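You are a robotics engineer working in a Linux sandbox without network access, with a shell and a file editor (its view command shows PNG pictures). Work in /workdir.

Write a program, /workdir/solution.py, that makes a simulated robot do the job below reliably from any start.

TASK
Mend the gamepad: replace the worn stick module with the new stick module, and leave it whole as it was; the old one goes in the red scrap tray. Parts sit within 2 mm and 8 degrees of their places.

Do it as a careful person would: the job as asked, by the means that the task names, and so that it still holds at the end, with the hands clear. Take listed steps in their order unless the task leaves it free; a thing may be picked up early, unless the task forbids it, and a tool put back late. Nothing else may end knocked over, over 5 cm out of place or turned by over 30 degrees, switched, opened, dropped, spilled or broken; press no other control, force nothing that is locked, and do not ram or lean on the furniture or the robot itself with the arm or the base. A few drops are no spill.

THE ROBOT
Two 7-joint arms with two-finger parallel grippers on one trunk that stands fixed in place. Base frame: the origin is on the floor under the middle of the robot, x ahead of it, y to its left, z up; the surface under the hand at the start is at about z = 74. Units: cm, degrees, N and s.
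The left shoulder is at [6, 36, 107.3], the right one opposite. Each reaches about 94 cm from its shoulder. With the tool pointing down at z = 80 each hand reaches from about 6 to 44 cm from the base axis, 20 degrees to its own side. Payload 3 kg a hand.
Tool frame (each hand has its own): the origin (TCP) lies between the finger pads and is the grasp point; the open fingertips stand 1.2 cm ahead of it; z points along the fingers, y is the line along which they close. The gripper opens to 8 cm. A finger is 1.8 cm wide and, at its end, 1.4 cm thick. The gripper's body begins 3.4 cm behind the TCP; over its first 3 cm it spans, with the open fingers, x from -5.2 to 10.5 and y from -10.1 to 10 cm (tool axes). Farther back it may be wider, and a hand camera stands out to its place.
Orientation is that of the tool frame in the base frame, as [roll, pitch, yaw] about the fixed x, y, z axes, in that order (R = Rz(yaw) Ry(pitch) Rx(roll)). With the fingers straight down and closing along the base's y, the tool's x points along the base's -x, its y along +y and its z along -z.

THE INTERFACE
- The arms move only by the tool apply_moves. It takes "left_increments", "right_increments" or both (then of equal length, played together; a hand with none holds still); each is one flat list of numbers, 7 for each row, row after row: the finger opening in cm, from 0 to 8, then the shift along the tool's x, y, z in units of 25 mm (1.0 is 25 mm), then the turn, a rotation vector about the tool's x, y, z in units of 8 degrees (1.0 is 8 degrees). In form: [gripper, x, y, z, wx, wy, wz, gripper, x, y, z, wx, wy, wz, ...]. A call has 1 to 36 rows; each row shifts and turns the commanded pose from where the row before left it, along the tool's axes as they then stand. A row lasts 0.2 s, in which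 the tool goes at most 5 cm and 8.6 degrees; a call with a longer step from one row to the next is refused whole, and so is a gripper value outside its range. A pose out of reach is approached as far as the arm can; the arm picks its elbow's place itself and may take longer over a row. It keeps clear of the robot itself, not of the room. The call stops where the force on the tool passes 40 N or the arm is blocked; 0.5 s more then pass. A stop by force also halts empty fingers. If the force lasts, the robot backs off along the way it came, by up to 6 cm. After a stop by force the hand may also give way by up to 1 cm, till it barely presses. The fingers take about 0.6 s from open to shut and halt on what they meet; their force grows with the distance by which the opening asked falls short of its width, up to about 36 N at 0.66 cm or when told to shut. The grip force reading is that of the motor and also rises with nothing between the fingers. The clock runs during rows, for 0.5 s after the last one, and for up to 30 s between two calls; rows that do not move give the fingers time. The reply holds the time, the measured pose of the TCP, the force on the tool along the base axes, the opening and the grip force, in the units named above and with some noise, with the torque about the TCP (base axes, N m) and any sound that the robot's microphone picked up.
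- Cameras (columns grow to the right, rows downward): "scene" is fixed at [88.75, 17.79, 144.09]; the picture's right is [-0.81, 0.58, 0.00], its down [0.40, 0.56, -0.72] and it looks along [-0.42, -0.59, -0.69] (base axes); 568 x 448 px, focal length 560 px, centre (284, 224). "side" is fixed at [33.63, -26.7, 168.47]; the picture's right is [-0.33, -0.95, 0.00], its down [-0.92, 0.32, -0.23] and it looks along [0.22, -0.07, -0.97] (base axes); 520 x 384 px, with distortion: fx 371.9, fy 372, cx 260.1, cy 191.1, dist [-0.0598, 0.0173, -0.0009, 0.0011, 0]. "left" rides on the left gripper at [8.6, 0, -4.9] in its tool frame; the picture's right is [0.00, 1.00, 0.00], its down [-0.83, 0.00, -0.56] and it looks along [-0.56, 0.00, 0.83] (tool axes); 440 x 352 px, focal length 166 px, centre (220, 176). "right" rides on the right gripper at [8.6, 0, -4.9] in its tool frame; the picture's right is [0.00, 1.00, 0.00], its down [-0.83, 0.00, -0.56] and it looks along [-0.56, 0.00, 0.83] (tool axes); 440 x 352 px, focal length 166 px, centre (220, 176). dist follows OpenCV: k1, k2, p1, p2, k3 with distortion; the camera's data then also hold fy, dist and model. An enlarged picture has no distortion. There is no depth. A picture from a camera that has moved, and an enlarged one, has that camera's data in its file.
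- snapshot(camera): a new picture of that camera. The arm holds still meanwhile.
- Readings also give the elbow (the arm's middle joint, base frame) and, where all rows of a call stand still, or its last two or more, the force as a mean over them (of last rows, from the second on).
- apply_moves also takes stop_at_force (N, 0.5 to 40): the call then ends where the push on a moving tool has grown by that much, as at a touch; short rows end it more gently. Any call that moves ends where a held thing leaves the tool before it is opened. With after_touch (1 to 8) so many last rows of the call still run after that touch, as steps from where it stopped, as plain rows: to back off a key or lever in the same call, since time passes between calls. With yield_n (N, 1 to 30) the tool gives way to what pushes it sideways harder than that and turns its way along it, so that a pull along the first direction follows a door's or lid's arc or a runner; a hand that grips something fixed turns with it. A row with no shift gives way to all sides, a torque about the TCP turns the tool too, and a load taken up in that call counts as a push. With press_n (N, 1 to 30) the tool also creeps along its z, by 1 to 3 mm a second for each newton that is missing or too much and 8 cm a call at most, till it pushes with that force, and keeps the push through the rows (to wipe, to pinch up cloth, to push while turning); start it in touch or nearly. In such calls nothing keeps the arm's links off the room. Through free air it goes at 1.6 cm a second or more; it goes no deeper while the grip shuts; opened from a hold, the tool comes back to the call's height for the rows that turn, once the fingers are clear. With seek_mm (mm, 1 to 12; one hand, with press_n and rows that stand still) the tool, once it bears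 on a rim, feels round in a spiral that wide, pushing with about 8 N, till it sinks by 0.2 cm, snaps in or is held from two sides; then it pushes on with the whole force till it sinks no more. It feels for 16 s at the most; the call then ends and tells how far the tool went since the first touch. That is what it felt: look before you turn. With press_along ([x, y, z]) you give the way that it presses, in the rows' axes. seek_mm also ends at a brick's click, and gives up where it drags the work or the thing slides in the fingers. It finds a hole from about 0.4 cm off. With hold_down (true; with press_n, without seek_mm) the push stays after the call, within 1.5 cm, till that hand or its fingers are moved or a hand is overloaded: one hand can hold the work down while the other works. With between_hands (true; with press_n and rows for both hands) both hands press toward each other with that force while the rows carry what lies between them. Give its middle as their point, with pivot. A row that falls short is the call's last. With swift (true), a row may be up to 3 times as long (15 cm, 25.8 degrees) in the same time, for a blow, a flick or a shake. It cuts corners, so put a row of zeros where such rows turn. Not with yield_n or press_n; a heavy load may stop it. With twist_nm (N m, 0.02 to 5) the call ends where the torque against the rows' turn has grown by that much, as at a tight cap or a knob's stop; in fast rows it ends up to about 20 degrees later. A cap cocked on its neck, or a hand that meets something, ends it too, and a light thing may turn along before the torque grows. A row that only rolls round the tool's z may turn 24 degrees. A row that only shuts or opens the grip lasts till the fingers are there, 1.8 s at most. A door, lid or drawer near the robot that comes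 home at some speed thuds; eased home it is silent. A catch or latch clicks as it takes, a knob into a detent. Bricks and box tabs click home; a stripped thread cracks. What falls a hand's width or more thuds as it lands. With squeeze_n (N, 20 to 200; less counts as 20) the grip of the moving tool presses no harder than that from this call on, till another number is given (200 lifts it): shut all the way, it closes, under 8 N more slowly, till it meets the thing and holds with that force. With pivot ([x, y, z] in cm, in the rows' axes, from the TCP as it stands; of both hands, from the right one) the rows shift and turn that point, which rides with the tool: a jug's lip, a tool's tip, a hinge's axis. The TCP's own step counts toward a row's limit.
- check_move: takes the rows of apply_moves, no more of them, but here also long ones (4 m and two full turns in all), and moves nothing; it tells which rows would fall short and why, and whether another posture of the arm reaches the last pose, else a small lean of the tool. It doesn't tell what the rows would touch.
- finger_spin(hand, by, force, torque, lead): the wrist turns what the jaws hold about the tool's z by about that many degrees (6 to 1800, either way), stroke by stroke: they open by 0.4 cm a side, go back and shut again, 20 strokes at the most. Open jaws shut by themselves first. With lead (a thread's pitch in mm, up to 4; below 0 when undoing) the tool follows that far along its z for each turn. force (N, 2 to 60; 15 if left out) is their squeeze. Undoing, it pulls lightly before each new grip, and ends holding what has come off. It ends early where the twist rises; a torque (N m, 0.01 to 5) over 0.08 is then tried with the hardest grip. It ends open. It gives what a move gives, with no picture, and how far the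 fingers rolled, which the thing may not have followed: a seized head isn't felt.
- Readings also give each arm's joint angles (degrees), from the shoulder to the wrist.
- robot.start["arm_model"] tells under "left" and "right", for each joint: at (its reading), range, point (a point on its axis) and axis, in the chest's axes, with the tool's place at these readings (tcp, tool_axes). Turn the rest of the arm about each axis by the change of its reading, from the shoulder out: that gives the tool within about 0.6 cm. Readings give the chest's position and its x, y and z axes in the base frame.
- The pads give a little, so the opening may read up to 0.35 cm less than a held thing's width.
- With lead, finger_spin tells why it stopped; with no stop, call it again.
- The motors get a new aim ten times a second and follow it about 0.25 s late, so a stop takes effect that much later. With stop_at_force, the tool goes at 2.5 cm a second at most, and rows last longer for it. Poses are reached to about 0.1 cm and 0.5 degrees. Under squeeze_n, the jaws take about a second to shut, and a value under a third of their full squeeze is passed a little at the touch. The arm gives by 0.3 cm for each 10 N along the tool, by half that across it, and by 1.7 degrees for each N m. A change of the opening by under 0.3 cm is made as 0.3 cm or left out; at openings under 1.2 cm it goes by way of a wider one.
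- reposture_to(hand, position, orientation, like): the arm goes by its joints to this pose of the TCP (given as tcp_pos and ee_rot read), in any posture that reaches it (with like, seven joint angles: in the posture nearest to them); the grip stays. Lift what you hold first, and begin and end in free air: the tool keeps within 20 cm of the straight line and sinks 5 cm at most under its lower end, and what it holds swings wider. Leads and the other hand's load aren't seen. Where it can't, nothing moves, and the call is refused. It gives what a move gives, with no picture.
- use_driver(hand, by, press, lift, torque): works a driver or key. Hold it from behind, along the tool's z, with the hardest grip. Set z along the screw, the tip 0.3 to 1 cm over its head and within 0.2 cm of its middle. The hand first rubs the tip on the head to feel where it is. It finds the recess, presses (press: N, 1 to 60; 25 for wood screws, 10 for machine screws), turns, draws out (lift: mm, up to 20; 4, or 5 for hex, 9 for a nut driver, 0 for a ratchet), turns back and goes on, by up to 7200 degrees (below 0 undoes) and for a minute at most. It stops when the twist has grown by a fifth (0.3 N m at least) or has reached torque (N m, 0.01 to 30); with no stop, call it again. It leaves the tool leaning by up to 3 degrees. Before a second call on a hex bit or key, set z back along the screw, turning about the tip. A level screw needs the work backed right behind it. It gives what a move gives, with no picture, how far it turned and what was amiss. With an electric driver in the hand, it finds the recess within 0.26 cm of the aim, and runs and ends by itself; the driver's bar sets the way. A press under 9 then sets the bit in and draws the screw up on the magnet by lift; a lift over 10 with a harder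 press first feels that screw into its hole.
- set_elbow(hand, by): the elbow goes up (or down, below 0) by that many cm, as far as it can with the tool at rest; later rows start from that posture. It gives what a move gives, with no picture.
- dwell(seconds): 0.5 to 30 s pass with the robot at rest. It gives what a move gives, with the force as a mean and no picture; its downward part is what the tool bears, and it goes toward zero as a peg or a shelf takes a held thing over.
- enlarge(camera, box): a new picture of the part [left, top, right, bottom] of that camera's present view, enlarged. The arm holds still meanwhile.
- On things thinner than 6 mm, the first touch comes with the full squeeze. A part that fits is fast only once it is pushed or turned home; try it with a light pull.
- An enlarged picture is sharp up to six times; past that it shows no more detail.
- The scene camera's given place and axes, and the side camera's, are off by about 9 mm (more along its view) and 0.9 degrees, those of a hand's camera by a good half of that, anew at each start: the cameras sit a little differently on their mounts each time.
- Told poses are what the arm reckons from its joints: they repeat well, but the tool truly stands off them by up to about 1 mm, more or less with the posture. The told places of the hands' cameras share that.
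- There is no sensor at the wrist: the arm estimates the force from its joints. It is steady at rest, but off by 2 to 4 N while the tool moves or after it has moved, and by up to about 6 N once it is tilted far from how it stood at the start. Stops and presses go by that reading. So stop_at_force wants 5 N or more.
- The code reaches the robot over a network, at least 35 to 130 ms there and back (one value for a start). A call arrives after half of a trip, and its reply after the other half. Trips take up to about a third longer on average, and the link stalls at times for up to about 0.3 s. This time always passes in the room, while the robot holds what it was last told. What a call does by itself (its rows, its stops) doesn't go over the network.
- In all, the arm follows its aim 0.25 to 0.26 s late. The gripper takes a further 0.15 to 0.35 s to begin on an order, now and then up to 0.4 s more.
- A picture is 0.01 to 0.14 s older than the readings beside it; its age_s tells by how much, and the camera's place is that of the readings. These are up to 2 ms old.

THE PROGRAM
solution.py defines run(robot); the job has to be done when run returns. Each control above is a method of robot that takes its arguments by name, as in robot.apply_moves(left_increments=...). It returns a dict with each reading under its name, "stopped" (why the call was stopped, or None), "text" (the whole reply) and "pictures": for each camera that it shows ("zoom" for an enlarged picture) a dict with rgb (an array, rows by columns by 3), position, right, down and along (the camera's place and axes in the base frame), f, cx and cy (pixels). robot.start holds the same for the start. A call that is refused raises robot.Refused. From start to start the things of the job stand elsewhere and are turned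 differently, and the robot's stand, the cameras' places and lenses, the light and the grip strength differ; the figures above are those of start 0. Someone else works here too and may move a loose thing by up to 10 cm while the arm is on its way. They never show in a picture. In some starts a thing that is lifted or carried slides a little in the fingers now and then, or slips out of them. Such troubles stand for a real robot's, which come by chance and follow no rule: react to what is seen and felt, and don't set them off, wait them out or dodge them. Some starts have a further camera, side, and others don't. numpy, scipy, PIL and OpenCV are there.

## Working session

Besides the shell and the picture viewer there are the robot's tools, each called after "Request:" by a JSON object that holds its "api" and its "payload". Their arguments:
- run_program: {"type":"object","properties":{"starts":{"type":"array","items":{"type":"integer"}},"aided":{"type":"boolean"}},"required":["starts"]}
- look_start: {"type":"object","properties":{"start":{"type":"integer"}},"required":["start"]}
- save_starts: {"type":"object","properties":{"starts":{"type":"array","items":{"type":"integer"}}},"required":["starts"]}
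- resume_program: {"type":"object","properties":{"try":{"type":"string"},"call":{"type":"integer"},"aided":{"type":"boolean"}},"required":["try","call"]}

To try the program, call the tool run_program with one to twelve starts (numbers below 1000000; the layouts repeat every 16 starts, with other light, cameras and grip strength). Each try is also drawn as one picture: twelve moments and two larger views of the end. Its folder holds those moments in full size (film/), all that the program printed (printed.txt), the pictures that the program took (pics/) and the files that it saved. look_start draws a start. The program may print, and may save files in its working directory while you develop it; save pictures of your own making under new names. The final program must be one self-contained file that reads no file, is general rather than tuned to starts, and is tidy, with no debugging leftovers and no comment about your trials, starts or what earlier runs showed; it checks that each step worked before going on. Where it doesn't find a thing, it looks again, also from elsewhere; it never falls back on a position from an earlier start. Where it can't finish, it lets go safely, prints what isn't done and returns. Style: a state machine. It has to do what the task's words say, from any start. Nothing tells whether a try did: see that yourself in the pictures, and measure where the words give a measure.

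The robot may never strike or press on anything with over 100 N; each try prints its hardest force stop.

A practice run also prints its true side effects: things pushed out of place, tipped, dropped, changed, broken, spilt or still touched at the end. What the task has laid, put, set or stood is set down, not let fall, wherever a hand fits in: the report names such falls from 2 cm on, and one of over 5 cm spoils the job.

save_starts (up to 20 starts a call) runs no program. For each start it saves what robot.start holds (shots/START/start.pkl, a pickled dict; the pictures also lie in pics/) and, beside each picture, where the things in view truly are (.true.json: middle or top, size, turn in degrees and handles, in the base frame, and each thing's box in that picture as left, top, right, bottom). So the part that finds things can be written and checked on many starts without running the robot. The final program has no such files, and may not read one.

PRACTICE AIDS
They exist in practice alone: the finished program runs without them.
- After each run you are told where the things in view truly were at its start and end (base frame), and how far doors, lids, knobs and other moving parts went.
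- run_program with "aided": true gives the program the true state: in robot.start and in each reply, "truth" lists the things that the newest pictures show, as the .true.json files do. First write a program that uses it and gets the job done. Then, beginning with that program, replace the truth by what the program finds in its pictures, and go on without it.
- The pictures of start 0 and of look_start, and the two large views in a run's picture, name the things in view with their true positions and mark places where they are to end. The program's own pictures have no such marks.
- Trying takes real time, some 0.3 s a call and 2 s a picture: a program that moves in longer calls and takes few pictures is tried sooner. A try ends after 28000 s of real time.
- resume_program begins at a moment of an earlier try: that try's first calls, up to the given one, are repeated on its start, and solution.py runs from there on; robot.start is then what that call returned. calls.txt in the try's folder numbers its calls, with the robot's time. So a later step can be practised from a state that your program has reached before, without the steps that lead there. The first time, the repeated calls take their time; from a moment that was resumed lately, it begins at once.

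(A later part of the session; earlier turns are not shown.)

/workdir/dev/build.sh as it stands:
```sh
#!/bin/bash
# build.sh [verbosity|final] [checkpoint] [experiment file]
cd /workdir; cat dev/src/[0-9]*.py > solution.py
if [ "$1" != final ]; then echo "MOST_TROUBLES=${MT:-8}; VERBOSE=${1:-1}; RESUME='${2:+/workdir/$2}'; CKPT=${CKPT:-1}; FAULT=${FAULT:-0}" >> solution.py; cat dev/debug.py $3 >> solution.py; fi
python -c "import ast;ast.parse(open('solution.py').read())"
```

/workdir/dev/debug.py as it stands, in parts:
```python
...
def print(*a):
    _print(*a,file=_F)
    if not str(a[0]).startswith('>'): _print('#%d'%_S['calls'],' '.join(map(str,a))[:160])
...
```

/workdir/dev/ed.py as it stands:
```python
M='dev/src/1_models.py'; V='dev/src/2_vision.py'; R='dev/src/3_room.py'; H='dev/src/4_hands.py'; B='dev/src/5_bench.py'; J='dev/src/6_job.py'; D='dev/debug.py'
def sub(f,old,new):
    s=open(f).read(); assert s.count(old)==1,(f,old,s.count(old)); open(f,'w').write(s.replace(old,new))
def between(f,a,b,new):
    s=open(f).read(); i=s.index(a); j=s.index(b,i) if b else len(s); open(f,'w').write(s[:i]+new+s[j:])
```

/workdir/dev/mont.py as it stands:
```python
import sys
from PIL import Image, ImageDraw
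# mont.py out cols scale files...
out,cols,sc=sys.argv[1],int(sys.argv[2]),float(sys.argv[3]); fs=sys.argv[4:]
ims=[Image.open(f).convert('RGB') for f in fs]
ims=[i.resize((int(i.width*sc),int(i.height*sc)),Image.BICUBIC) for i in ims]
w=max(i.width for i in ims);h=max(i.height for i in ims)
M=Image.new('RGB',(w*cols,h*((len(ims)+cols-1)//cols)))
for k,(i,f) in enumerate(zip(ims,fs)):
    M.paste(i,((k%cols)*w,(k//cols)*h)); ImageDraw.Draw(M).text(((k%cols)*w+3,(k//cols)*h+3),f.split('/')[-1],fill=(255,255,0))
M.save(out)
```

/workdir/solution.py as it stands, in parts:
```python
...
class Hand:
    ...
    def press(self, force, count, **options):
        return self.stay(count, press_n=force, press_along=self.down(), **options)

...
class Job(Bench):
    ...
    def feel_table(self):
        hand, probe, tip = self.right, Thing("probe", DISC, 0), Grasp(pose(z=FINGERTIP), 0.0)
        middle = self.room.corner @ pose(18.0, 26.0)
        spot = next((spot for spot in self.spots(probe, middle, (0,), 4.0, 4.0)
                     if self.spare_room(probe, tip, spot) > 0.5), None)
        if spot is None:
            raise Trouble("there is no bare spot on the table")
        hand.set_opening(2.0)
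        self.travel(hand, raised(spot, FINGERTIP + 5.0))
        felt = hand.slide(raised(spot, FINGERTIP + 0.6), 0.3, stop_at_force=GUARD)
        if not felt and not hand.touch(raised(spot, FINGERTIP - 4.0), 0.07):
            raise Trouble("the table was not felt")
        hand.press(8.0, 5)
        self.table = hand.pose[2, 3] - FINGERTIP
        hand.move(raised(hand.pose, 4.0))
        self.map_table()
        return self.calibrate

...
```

Request:
{"api": "run_program", "payload": {"starts": [69,67,58,61], "aided": true}}

```text
start 69: the program ran to its end; ended at 927 s after 660 calls; force stops 0; side effects: none; picture: runs/073_start69/film.png
truly, at the start (base frame, cm): gamepad shell middle [68.8, -41.3, 75.9], turned -117.0 degrees; stick module middle [77.6, -25.7, 76.0], turned -71.0 degrees; faceplate middle [70.6, -42.3, 76.8], turned -117.0 degrees; thumb cap middle [70.6, -40.1, 78.1], turned -117.0 degrees; thumb cap middle [68.9, -43.5, 78.1], turned -117.0 degrees; direction disc middle [73.3, -38.2, 77.7], turned -117.0 degrees; red scrap tray top [56.0, -24.2, 74.4], turned 54.0 degrees; blue lead middle [51.2, 0.0, 74.3]; blue plug middle [62.4, -2.4, 74.6], turned -90.0 degrees; red scrap tray middle [56.0, -24.2, 75.0], turned -126.0 degrees; blue plug middle [62.4, 2.4, 74.6], turned -90.0 degrees; orange lead middle [51.2, 11.0, 74.3]; orange plug middle [62.4, 8.6, 74.5], turned -90.0 degrees; orange plug middle [62.4, 13.4, 74.5], turned -90.0 degrees; green lead middle [51.2, 22.0, 74.3]; green plug middle [62.7, 19.6, 74.6], turned -90.0 degrees
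truly, at the end (base frame, cm): gamepad shell middle [68.2, -40.8, 75.9], turned -116.0 degrees; stick module middle [70.0, -39.6, 76.8], turned -117.0 degrees; faceplate middle [70.0, -41.7, 76.8], turned -116.0 degrees; thumb cap middle [70.0, -39.6, 78.1], turned -117.0 degrees; thumb cap middle [68.3, -43.0, 78.1], turned -116.0 degrees; direction disc middle [72.6, -37.6, 77.7], turned -119.0 degrees; worn stick module middle [55.9, -24.2, 75.8], turned -92.0 degrees; red scrap tray top [56.0, -24.2, 74.4], turned 54.0 degrees; pink parts holder middle [77.6, -25.7, 74.5], turned -71.0 degrees; gamepad leaflet middle [95.2, -33.9, 87.3], turned -98.0 degrees; red scrap tray middle [56.0, -24.2, 75.0], turned -126.0 degrees; lens brush middle [52.0, 44.0, 78.4], turned -90.0 degrees; green lead middle [51.2, 22.0, 74.3]; small spray bottle middle [59.0, 44.5, 79.3], turned -90.0 degrees; orange lead middle [51.2, 11.0, 74.3]
#147 take_off: the left cap did not come off
#492 take_up: the direction disc has been moved
end; elbow gap 19; cpu 37

start 67: the program ran to its end; ended at 894 s after 644 calls; force stops 0; side effects: none; picture: runs/073_start67/film.png
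truly, at the start (base frame, cm): gamepad shell middle [67.4, -40.4, 75.9], turned -100.0 degrees; stick module middle [71.1, -18.0, 76.0], turned -96.0 degrees; faceplate middle [69.4, -40.7, 76.8], turned -100.0 degrees; thumb cap middle [68.8, -38.7, 78.1], turned -100.0 degrees; thumb cap middle [68.2, -42.4, 78.1], turned -100.0 degrees; direction disc middle [70.8, -36.1, 77.7], turned -100.0 degrees; red scrap tray top [59.5, -19.1, 74.4], turned -149.0 degrees; blue lead middle [51.2, 0.0, 74.3]; blue plug middle [62.4, -2.4, 74.6], turned -90.0 degrees; blue plug middle [62.4, 2.4, 74.6], turned -90.0 degrees; red scrap tray middle [59.5, -19.1, 75.0], turned 31.0 degrees; orange lead middle [51.2, 11.0, 74.3]; orange plug middle [62.4, 8.6, 74.5], turned -90.0 degrees; orange plug middle [62.4, 13.4, 74.5], turned -90.0 degrees; pink parts holder middle [71.1, -18.0, 74.5], turned -96.0 degrees; green lead middle [51.2, 22.0, 74.3]
truly, at the end (base frame, cm): gamepad shell middle [67.2, -40.5, 75.9], turned -101.0 degrees; stick module middle [68.7, -38.9, 76.8], turned -101.0 degrees; faceplate middle [69.2, -40.9, 76.8], turned -102.0 degrees; thumb cap middle [68.7, -38.9, 78.1], turned -102.0 degrees; thumb cap middle [67.9, -42.6, 78.1], turned -101.0 degrees; direction disc middle [70.7, -36.3, 77.7], turned -100.0 degrees; worn stick module middle [59.6, -19.0, 75.8], turned -93.0 degrees; red scrap tray top [59.5, -19.1, 74.4], turned -149.0 degrees; gamepad leaflet middle [87.5, -35.8, 87.3], turned -91.0 degrees; red scrap tray middle [59.5, -19.1, 75.0], turned 31.0 degrees; pink parts holder middle [71.1, -18.0, 74.5], turned -96.0 degrees; green lead middle [51.2, 22.0, 74.3]; small spray bottle middle [59.0, 44.5, 79.3], turned -90.0 degrees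; orange lead middle [51.2, 11.0, 74.3]
#469 take_up: the direction disc has been moved
end; elbow gap 22; cpu 38

start 58: the program ran to its end; ended at 867 s after 610 calls; force stops 0; side effects: none; picture: runs/073_start58/film.png
truly, at the start (base frame, cm): gamepad shell middle [69.0, -42.3, 75.9], turned -21.0 degrees; stick module middle [78.5, -17.3, 76.0], turned -90.0 degrees; faceplate middle [69.7, -40.5, 76.8], turned -21.0 degrees; thumb cap middle [67.6, -40.6, 78.1], turned -21.0 degrees; thumb cap middle [71.2, -42.0, 78.1], turned -21.0 degrees; direction disc middle [65.4, -38.2, 77.7], turned -21.0 degrees; red scrap tray top [65.0, -14.5, 74.4], turned 90.0 degrees; blue lead middle [56.2, 0.0, 74.3]; orange lead middle [56.2, 11.0, 74.3]; blue plug middle [67.4, -2.4, 74.6], turned -90.0 degrees; blue plug middle [67.4, 2.4, 74.6], turned -90.0 degrees; red scrap tray middle [65.0, -14.5, 75.0], turned -90.0 degrees; orange plug middle [67.4, 8.6, 74.5], turned -90.0 degrees; orange plug middle [67.4, 13.4, 74.5], turned -90.0 degrees; green lead middle [56.2, 22.0, 74.3]; green plug middle [67.7, 19.6, 74.6], turned -90.0 degrees
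truly, at the end (base frame, cm): gamepad shell middle [69.2, -42.0, 75.9], turned -22.0 degrees; stick module middle [67.9, -40.3, 76.8], turned -21.0 degrees; faceplate middle [70.0, -40.2, 76.8], turned -22.0 degrees; thumb cap middle [67.9, -40.3, 78.1], turned -22.0 degrees; thumb cap middle [71.4, -41.7, 78.1], turned -22.0 degrees; direction disc middle [65.7, -37.9, 77.7], turned -22.0 degrees; worn stick module middle [65.1, -14.3, 75.8], turned -122.0 degrees; red scrap tray top [65.0, -14.5, 74.4], turned 90.0 degrees; pink parts holder middle [78.5, -17.3, 74.5], turned -90.0 degrees; gamepad leaflet middle [101.8, -33.1, 87.3], turned -85.0 degrees; red scrap tray middle [65.0, -14.5, 75.0], turned -90.0 degrees; lens brush middle [57.0, 44.0, 78.4], turned -90.0 degrees; green lead middle [56.2, 22.0, 74.3]
#542 return_pad: the gamepad has slipped
#542 LOST gamepad (70.10 -40.08 75.56 y-21.4 t0.2) pad (70.10 -40.08 75.56 y-21.4 t0.2)
end; elbow gap 19; cpu 37

start 61: the program ran to its end; ended at 836 s after 616 calls; force stops 0; side effects: none; picture: runs/073_start61/film.png
truly, at the start (base frame, cm): gamepad shell middle [42.2, -33.7, 75.9], turned -98.0 degrees; stick module middle [44.3, -15.0, 76.0], turned -115.0 degrees; faceplate middle [44.2, -34.0, 76.8], turned -98.0 degrees; thumb cap middle [43.6, -32.0, 78.1], turned -98.0 degrees; thumb cap middle [43.1, -35.8, 78.1], turned -98.0 degrees; direction disc middle [45.4, -29.3, 77.7], turned -98.0 degrees; red scrap tray top [57.4, -23.0, 74.4], turned 83.0 degrees; pink parts holder middle [44.3, -15.0, 74.5], turned -115.0 degrees; blue plug middle [47.4, 2.6, 74.6], turned -90.0 degrees; blue plug middle [47.4, 7.4, 74.6], turned -90.0 degrees; red scrap tray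 middle [57.4, -23.0, 75.0], turned -97.0 degrees; blue lead middle [36.2, 5.0, 74.3]; orange plug middle [47.4, 13.6, 74.5], turned -90.0 degrees; orange plug middle [47.4, 18.4, 74.5], turned -90.0 degrees; orange lead middle [36.2, 16.0, 74.3]; gamepad leaflet middle [77.9, -26.6, 87.3], turned -94.0 degrees
truly, at the end (base frame, cm): gamepad shell middle [42.0, -33.9, 75.9], turned -98.0 degrees; stick module middle [43.4, -32.2, 76.8], turned -99.0 degrees; faceplate middle [44.0, -34.2, 76.8], turned -98.0 degrees; thumb cap middle [43.4, -32.2, 78.1], turned -98.0 degrees; thumb cap middle [42.8, -36.0, 78.1], turned -98.0 degrees; direction disc middle [45.3, -29.5, 77.7], turned -99.0 degrees; worn stick module middle [57.5, -22.9, 75.8], turned -98.0 degrees; red scrap tray top [57.4, -23.0, 74.4], turned 83.0 degrees; red scrap tray middle [57.4, -23.0, 75.0], turned -97.0 degrees; pink parts holder middle [44.3, -15.0, 74.5], turned -115.0 degrees; green lead middle [36.2, 27.0, 74.3]; lens brush middle [37.0, 49.0, 78.4], turned -90.0 degrees; orange lead middle [36.2, 16.0, 74.3]; green plug middle [47.7, 29.4, 74.6], turned -90.0 degrees; green plug middle [47.7, 24.6, 74.6], turned -90.0 degrees; small spray bottle middle [44.0, 49.5, 79.3], turned -90.0 degrees
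#375 take_up: the faceplate has been moved
end; elbow gap 16; cpu 35
```

```bash
cd /workdir; for s in 69 67 58 61; do sed -n '/> feel_table/,/> calibrate/p' runs/073_start$s/log.txt | cut -c1-200 | grep '#[0-9]* r'; done; sed -n '/> return_pad/,$p' runs/073_start58/log.txt | cut -c1-220; grep -B6 -A12 "did not come off" runs/073_start69/log.txt | cut -c1-220
```

```text
   #20 r [56.96, -35.51, 75.48] [-179.9, 0.0, -179.9] F [-1.0, 1.2, 1.4] w 1.98 E [ 29 -33 130]  {} stopped in row 11 (right hand): TOUCH
   #21 r [56.96, -35.51, 75.47] [180.0, 0.1, -179.9] F [-3.0, 1.3, 7.6] w 1.98 E [ 29 -33 130]  {'press_n': 8.0} 
   #22 r [56.22, -32.43, 75.14] [179.8, -0.2, 179.6] F [1.3, -3.3, 2.6] w 2.04 E [ 29 -32 130]  {} stopped in row 15 (right hand): TOUCH
   #23 r [56.22, -32.42, 75.13] [179.9, -0.1, 179.6] F [-0.4, -3.2, 7.4] w 2.04 E [ 29 -32 130]  {'press_n': 8.0} 
   #22 r [59.77, -30.47, 75.2] [179.8, 0.0, 179.8] F [0.5, 0.6, -1.7] w 1.96 E [ 30 -32 129]  {} stopped in row 14 (right hand): TOUCH
   #23 r [59.78, -30.46, 75.19] [-180.0, 0.0, 179.8] F [-3.4, 0.7, 8.0] w 1.96 E [ 30 -32 129]  {'press_n': 8.0} 
   #23 r [34.39, -21.95, 75.2] [-179.8, 0.0, 180.0] F [-1.8, 0.3, 1.9] w 2.04 E [ 22 -28 135]  {} stopped in row 13 (right hand): TOUCH
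   #24 r [34.39, -21.94, 75.2] [-179.9, -0.1, -180.0] F [-4.7, -1.2, 7.8] w 2.0 E [ 22 -28 135]  {'press_n': 8.0} 
> return_pad right cap #524 t753 elb 20
   f49 fit gamepad (62.68 -32.53 73.99 y-92.9 t0.0) d [-0.02  0.    0.  ] [ 0.   0.  -0.1] facep 1.00 gamep 0.62 left  1.00 direc 0.96 right 0.96 all 0.93 T[0.  0.  1.1] y-93.0 t0 
return_pad: the gamepad has slipped
LOST gamepad (70.10 -40.08 75.56 y-21.4 t0.2) pad (70.10 -40.08 75.56 y-21.4 t0.2)
> recover right cap #542 t776 elb 19
> park right cap #544 t781 elb 19
   f50 HAND gamepad (70.19 -40.12 79.42 y-21.1 t0.3) d [ 0.08  0.01 -0.  ] [-0.1  0.3  0.3] facep 0.28 gamep 0.00 left  0.24 right 0.05 all 0.20 T[-1.4  0.8  0.4] y-23.0 t8 
   f51 HAND gamepad (70.49 -40.23 79.41 y-21.4 t2.6) d [ 0.4   0.01 -0.01] [-0.1 -2.5 -0.1] facep 0.32 gamep 0.00 left  0.37 right 0.23 all 0.25 T[-1.6  0.9  0.4] y-23.0 t8 
   f52 HAND gamepad (71.55 -40.68 79.87 y-21.3 t5.9) d [ 1.55 -0.02  0.95] [-0.2 -5.8 -0. ] facep 0.41 left  0.43 right 0.18 all 0.38 T[-2.6  1.3 -0. ] y-23.0 t8 
   f53 HAND gamepad (71.60 -40.69 79.91 y-21.4 t6.2) d [ 1.1  -0.02  0.69] [-0.1 -6.1 -0. ] facep 0.38 left  0.50 right 0.25 all 0.38 T[-2.7  1.3 -0.1] y-23.0 t8 
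   f54 HAND gamepad (70.24 -40.13 79.27 y-21.3 t1.0) d [0.62 0.02 0.05] [-0.  -0.9  0. ] facep 0.32 gamep 0.00 left  0.31 right 0.23 all 0.24 T[-1.4  0.8  0.6] y-23.0 t8 
   #550 r [73.17, -35.52, 77.8] [-179.6, 0.2, -21.2] F [-0.6, 0.3, -3.1] w 5.36 E [ 34 -35 124]  {} stopped in row 11 (right hand): TOUCH
   f55 fit gamepad (73.14 -35.45 73.99 y-22.2 t0.0) d [-0.03  0.18  0.  ] [ 0.   0.  -0.7] facep 0.42 gamep 0.47 left  0.26 direc 0.08 right 0.08 all 0.35 T[-1.4  0.6  1.1] y-22.0 t0 
   f56 fit gamepad (71.72 -34.87 73.99 y-22.2 t0.0) d [-0.14 -0.07  0.  ] [0.  0.  1.8] facep 1.00 gamep 0.97 left  0.98 direc 1.00 right 0.92 all 0.98 T[0.  0.  1.1] y-22.0 t0 
> choose right cap #554 t796 elb 19
> return_pad right cap #563 t808 elb 19
   f57 fit gamepad (71.72 -34.87 73.99 y-22.2 t0.0) d [-0. -0.  0.] [0. 0. 0.] facep 1.00 gamep 0.88 left  0.93 direc 0.96 right 0.98 all 0.97 T[0.  0.  1.1] y-22.0 t0 
   f58 fit gamepad (69.99 -40.16 73.99 y-21.6 t0.0) d [0.02 0.01 0.  ] [ 0.   0.  -0.5] facep 1.00 gamep 0.68 left  0.93 direc 1.00 right 0.98 all 0.94 T[-0.   0.   1.1] y-22.0 t0 
> choose right cap #589 t841 elb 19
> inspect right cap #597 t851 elb 19
   f59 fit scrap tray (65.09 -14.57 73.99 y-89.9 t0.0) d [0.01 0.   0.  ] [ 0.  0. -0.] scrap 0.89 all 0.89 T[-0.1  0.1  0.2] y-90.0 t0 
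   f60 fit gamepad (69.98 -40.18 73.99 y-21.8 t0.0) d [ 0.   -0.02  0.  ] [ 0.   0.  -0.1] facep 0.99 gamep 0.45 left  1.00 direc 0.87 right 1.00 all 0.91 T[-0.   0.   1.1] y-22.0 t0 
> withdraw right cap #609 t865 elb 19
   f11 fit right cap (45.74 -26.25 74.27 y-92.0 t0.0) d [0.01 0.01 0.  ] [0. 0. 0.] right 1.00 all 1.00 T[-0.1  0.1 -0.2] y-92.0 t0 
> choose right cap #124 t174 elb 21
> take_off left cap #131 t184 elb 21
   f12 fit gamepad (51.18 -39.34 74.27 y-92.1 t0.0) d [-0.01 -0.02  0.  ] [ 0.   0.  -0.1] left  0.97 direc 0.88 facep 0.96 gamep 0.95 all 0.96 T[-0.1  0.1  0.8] y-92.0 t0 
   #145 r [50.35, -37.42, 79.33] [-179.7, -0.1, -92.2] F [0.9, -0.1, 0.8] w 1.74 E [ 23 -36 135]  {} heard: pop
   #146 r [50.34, -37.41, 79.64] [-179.7, -0.1, -92.2] F [0.3, 0.1, -3.2] w 1.74 E [ 23 -36 135]  {} heard: snap
take_off: the left cap did not come off
> recover left cap #147 t207 elb 21
> choose left cap #150 t212 elb 21
> take_off left cap #158 t223 elb 21
   f13 fit gamepad (51.21 -39.29 74.27 y-91.9 t0.0) d [-0.05  0.03  0.  ] [0.  0.  0.2] left  1.00 direc 1.00 facep 0.98 gamep 1.00 all 0.98 T[-0.1  0.1  0.8] y-92.0 t0 
   #182 l [40.68, -33.34, 78.09] [-173.5, 26.9, 94.2] F [-2.0, -1.0, 2.8] w 8.01 E [ 23  10 118]  {} stopped in row 17 (left hand): TOUCH
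   #183 l [40.68, -33.4, 77.86] [-175.9, 27.4, 93.8] F [-10.0, 8.5, 25.0] w 7.89 E [ 22  10 118]  {'press_n': 26.0} 
   #184 r [50.26, -37.34, 80.33] [-179.7, 20.0, -79.8] F [1.6, 0.5, 0.4] w 1.77 E [ 23 -37 135]  {} heard: pop
> park left cap #192 t279 elb 21
   f14 HAND left cap (50.32 -37.37 79.22 y-91.9 t0.5) d [ 0.03 -0.03 -0.01] [-0.1  0.4 -0. ] left  0.93 all 0.93 T[-0.1  0.1 -0.3] y-92.0 t0 
   #198 r [65.38, -26.92, 76.36] [-179.8, 19.4, -79.8] F [-1.5, 1.6, 1.9] w 1.77 E [ 32 -32 126]  {} stopped in row 11 (right hand): TOUCH
   f15 fit left cap (65.36 -26.84 74.27 y-91.9 t0.0) d [-0.09 -0.03  0.  ] [0. 0. 0.] left  1.00 all 1.00 T[-0.2  0.  -0.2] y-92.0 t0 
> choose left cap #202 t294 elb 21
```

```bash
cd /workdir; ls runs/073_start69/pics | head -12; ls runs/073_start69/film; sed -n 14,26p runs/073_start69/calls.txt | cut -c1-200; python dev/mont.py /tmp/o.png 2 1.3 runs/073_start69/pics/*_right.png 2>/dev/null; python - <<'E'
import glob,cv2,numpy as np
f=sorted(glob.glob('/workdir/runs/073_start69/pics/*right.png'))[:4]; print(f)
ims=[cv2.resize(cv2.imread(x),None,fx=1.5,fy=1.5) for x in f]
cv2.imwrite('/tmp/o.png',np.vstack([np.hstack(ims[:2]),np.hstack(ims[2:4])]))
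E
```

```text
000_left.json
000_left.png
000_right.json
000_right.png
000_scene.json
000_scene.png
000_side.json
000_side.png
007_right.json
007_right.png
012_right.json
012_right.png
00_0s.png
01_43s.png
02_80s.png
03_118s.png
04_167s.png
05_235s.png
06_293s.png
07_403s.png
08_552s.png
09_682s.png
10_799s.png
11_927s.png
14 22.1 s apply_moves
15 23.3 s apply_moves
16 25.2 s apply_moves
17 26.3 s apply_moves
18 28.2 s apply_moves
19 31.9 s apply_moves
20 34.7 s apply_moves
21 36.2 s apply_moves
22 37.2 s apply_moves
23 38.0 s apply_moves
24 43.0 s apply_moves
25 44.2 s apply_moves
26 46.1 s apply_moves
['/workdir/runs/073_start69/pics/000_right.png', '/workdir/runs/073_start69/pics/007_right.png', '/workdir/runs/073_start69/pics/012_right.png', '/workdir/runs/073_start69/pics/015_right.png']
```

View /tmp/o.png

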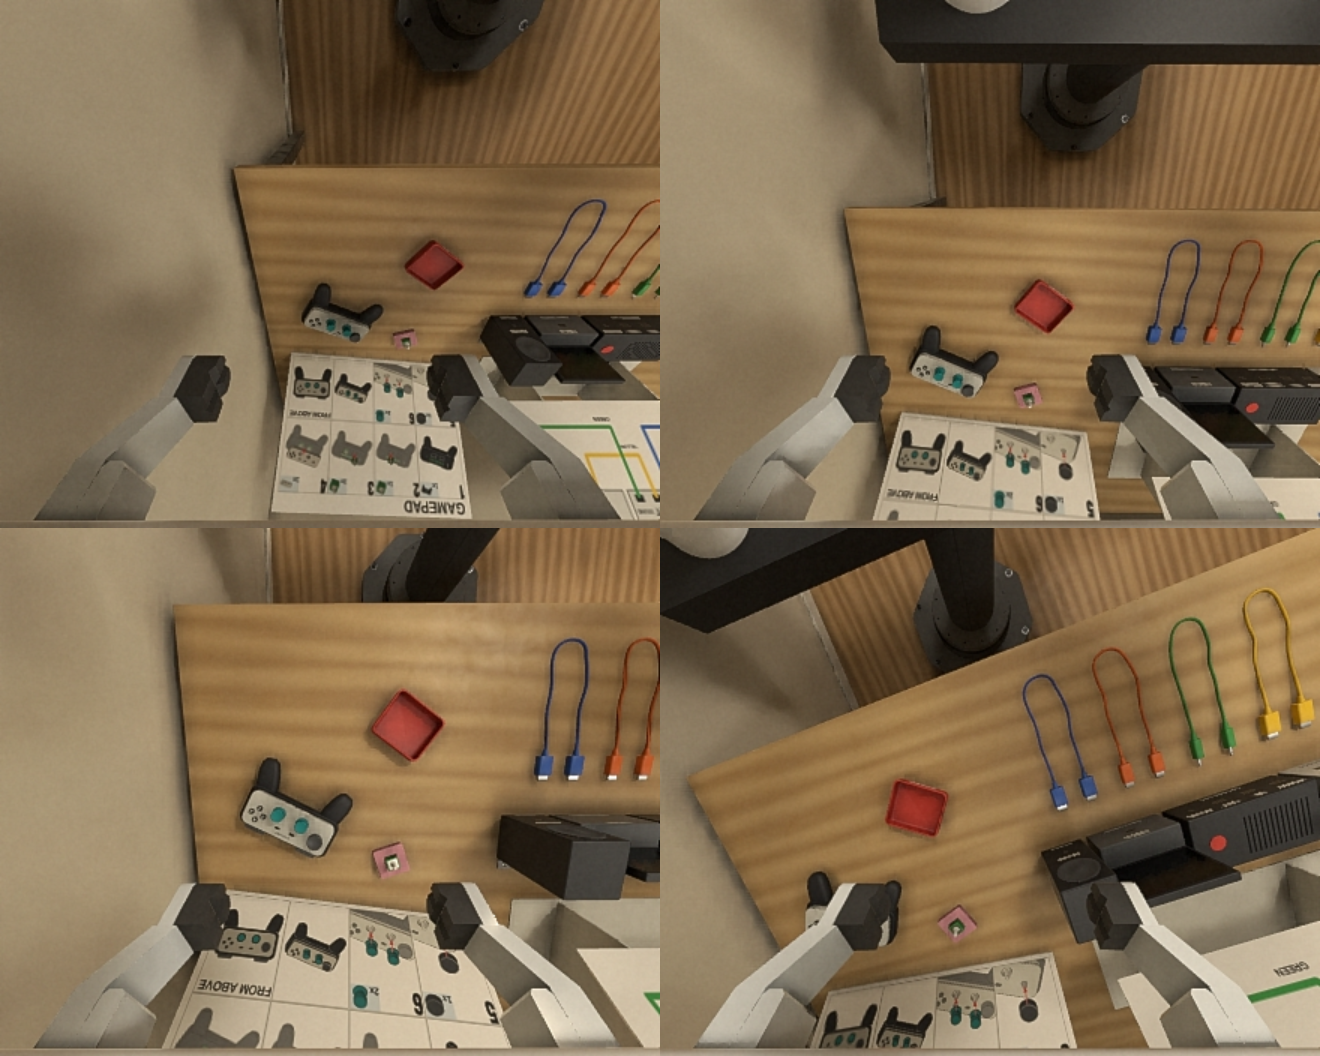

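```bash
cd /workdir; cat > /tmp/e.py <<'E'
exec(open('dev/ed.py').read())
sub(J,'''        hand.press(8.0, 5)
''','')
E
python /tmp/e.py; dev/build.sh final; cp solution.py dev/final_v1.py; tail -8 solution.py; wc -l solution.py
```

```text
        if hand.opening == 0.0:
            hand.set_opening(hand.grasp.opening)
        hand.move(raised(hand.pose, max(0.0, self.table + 25.0 - hand.pose[2, 3])), 2.0)
        return None


def run(robot):
    Job(robot).run()
1754 solution.py
```

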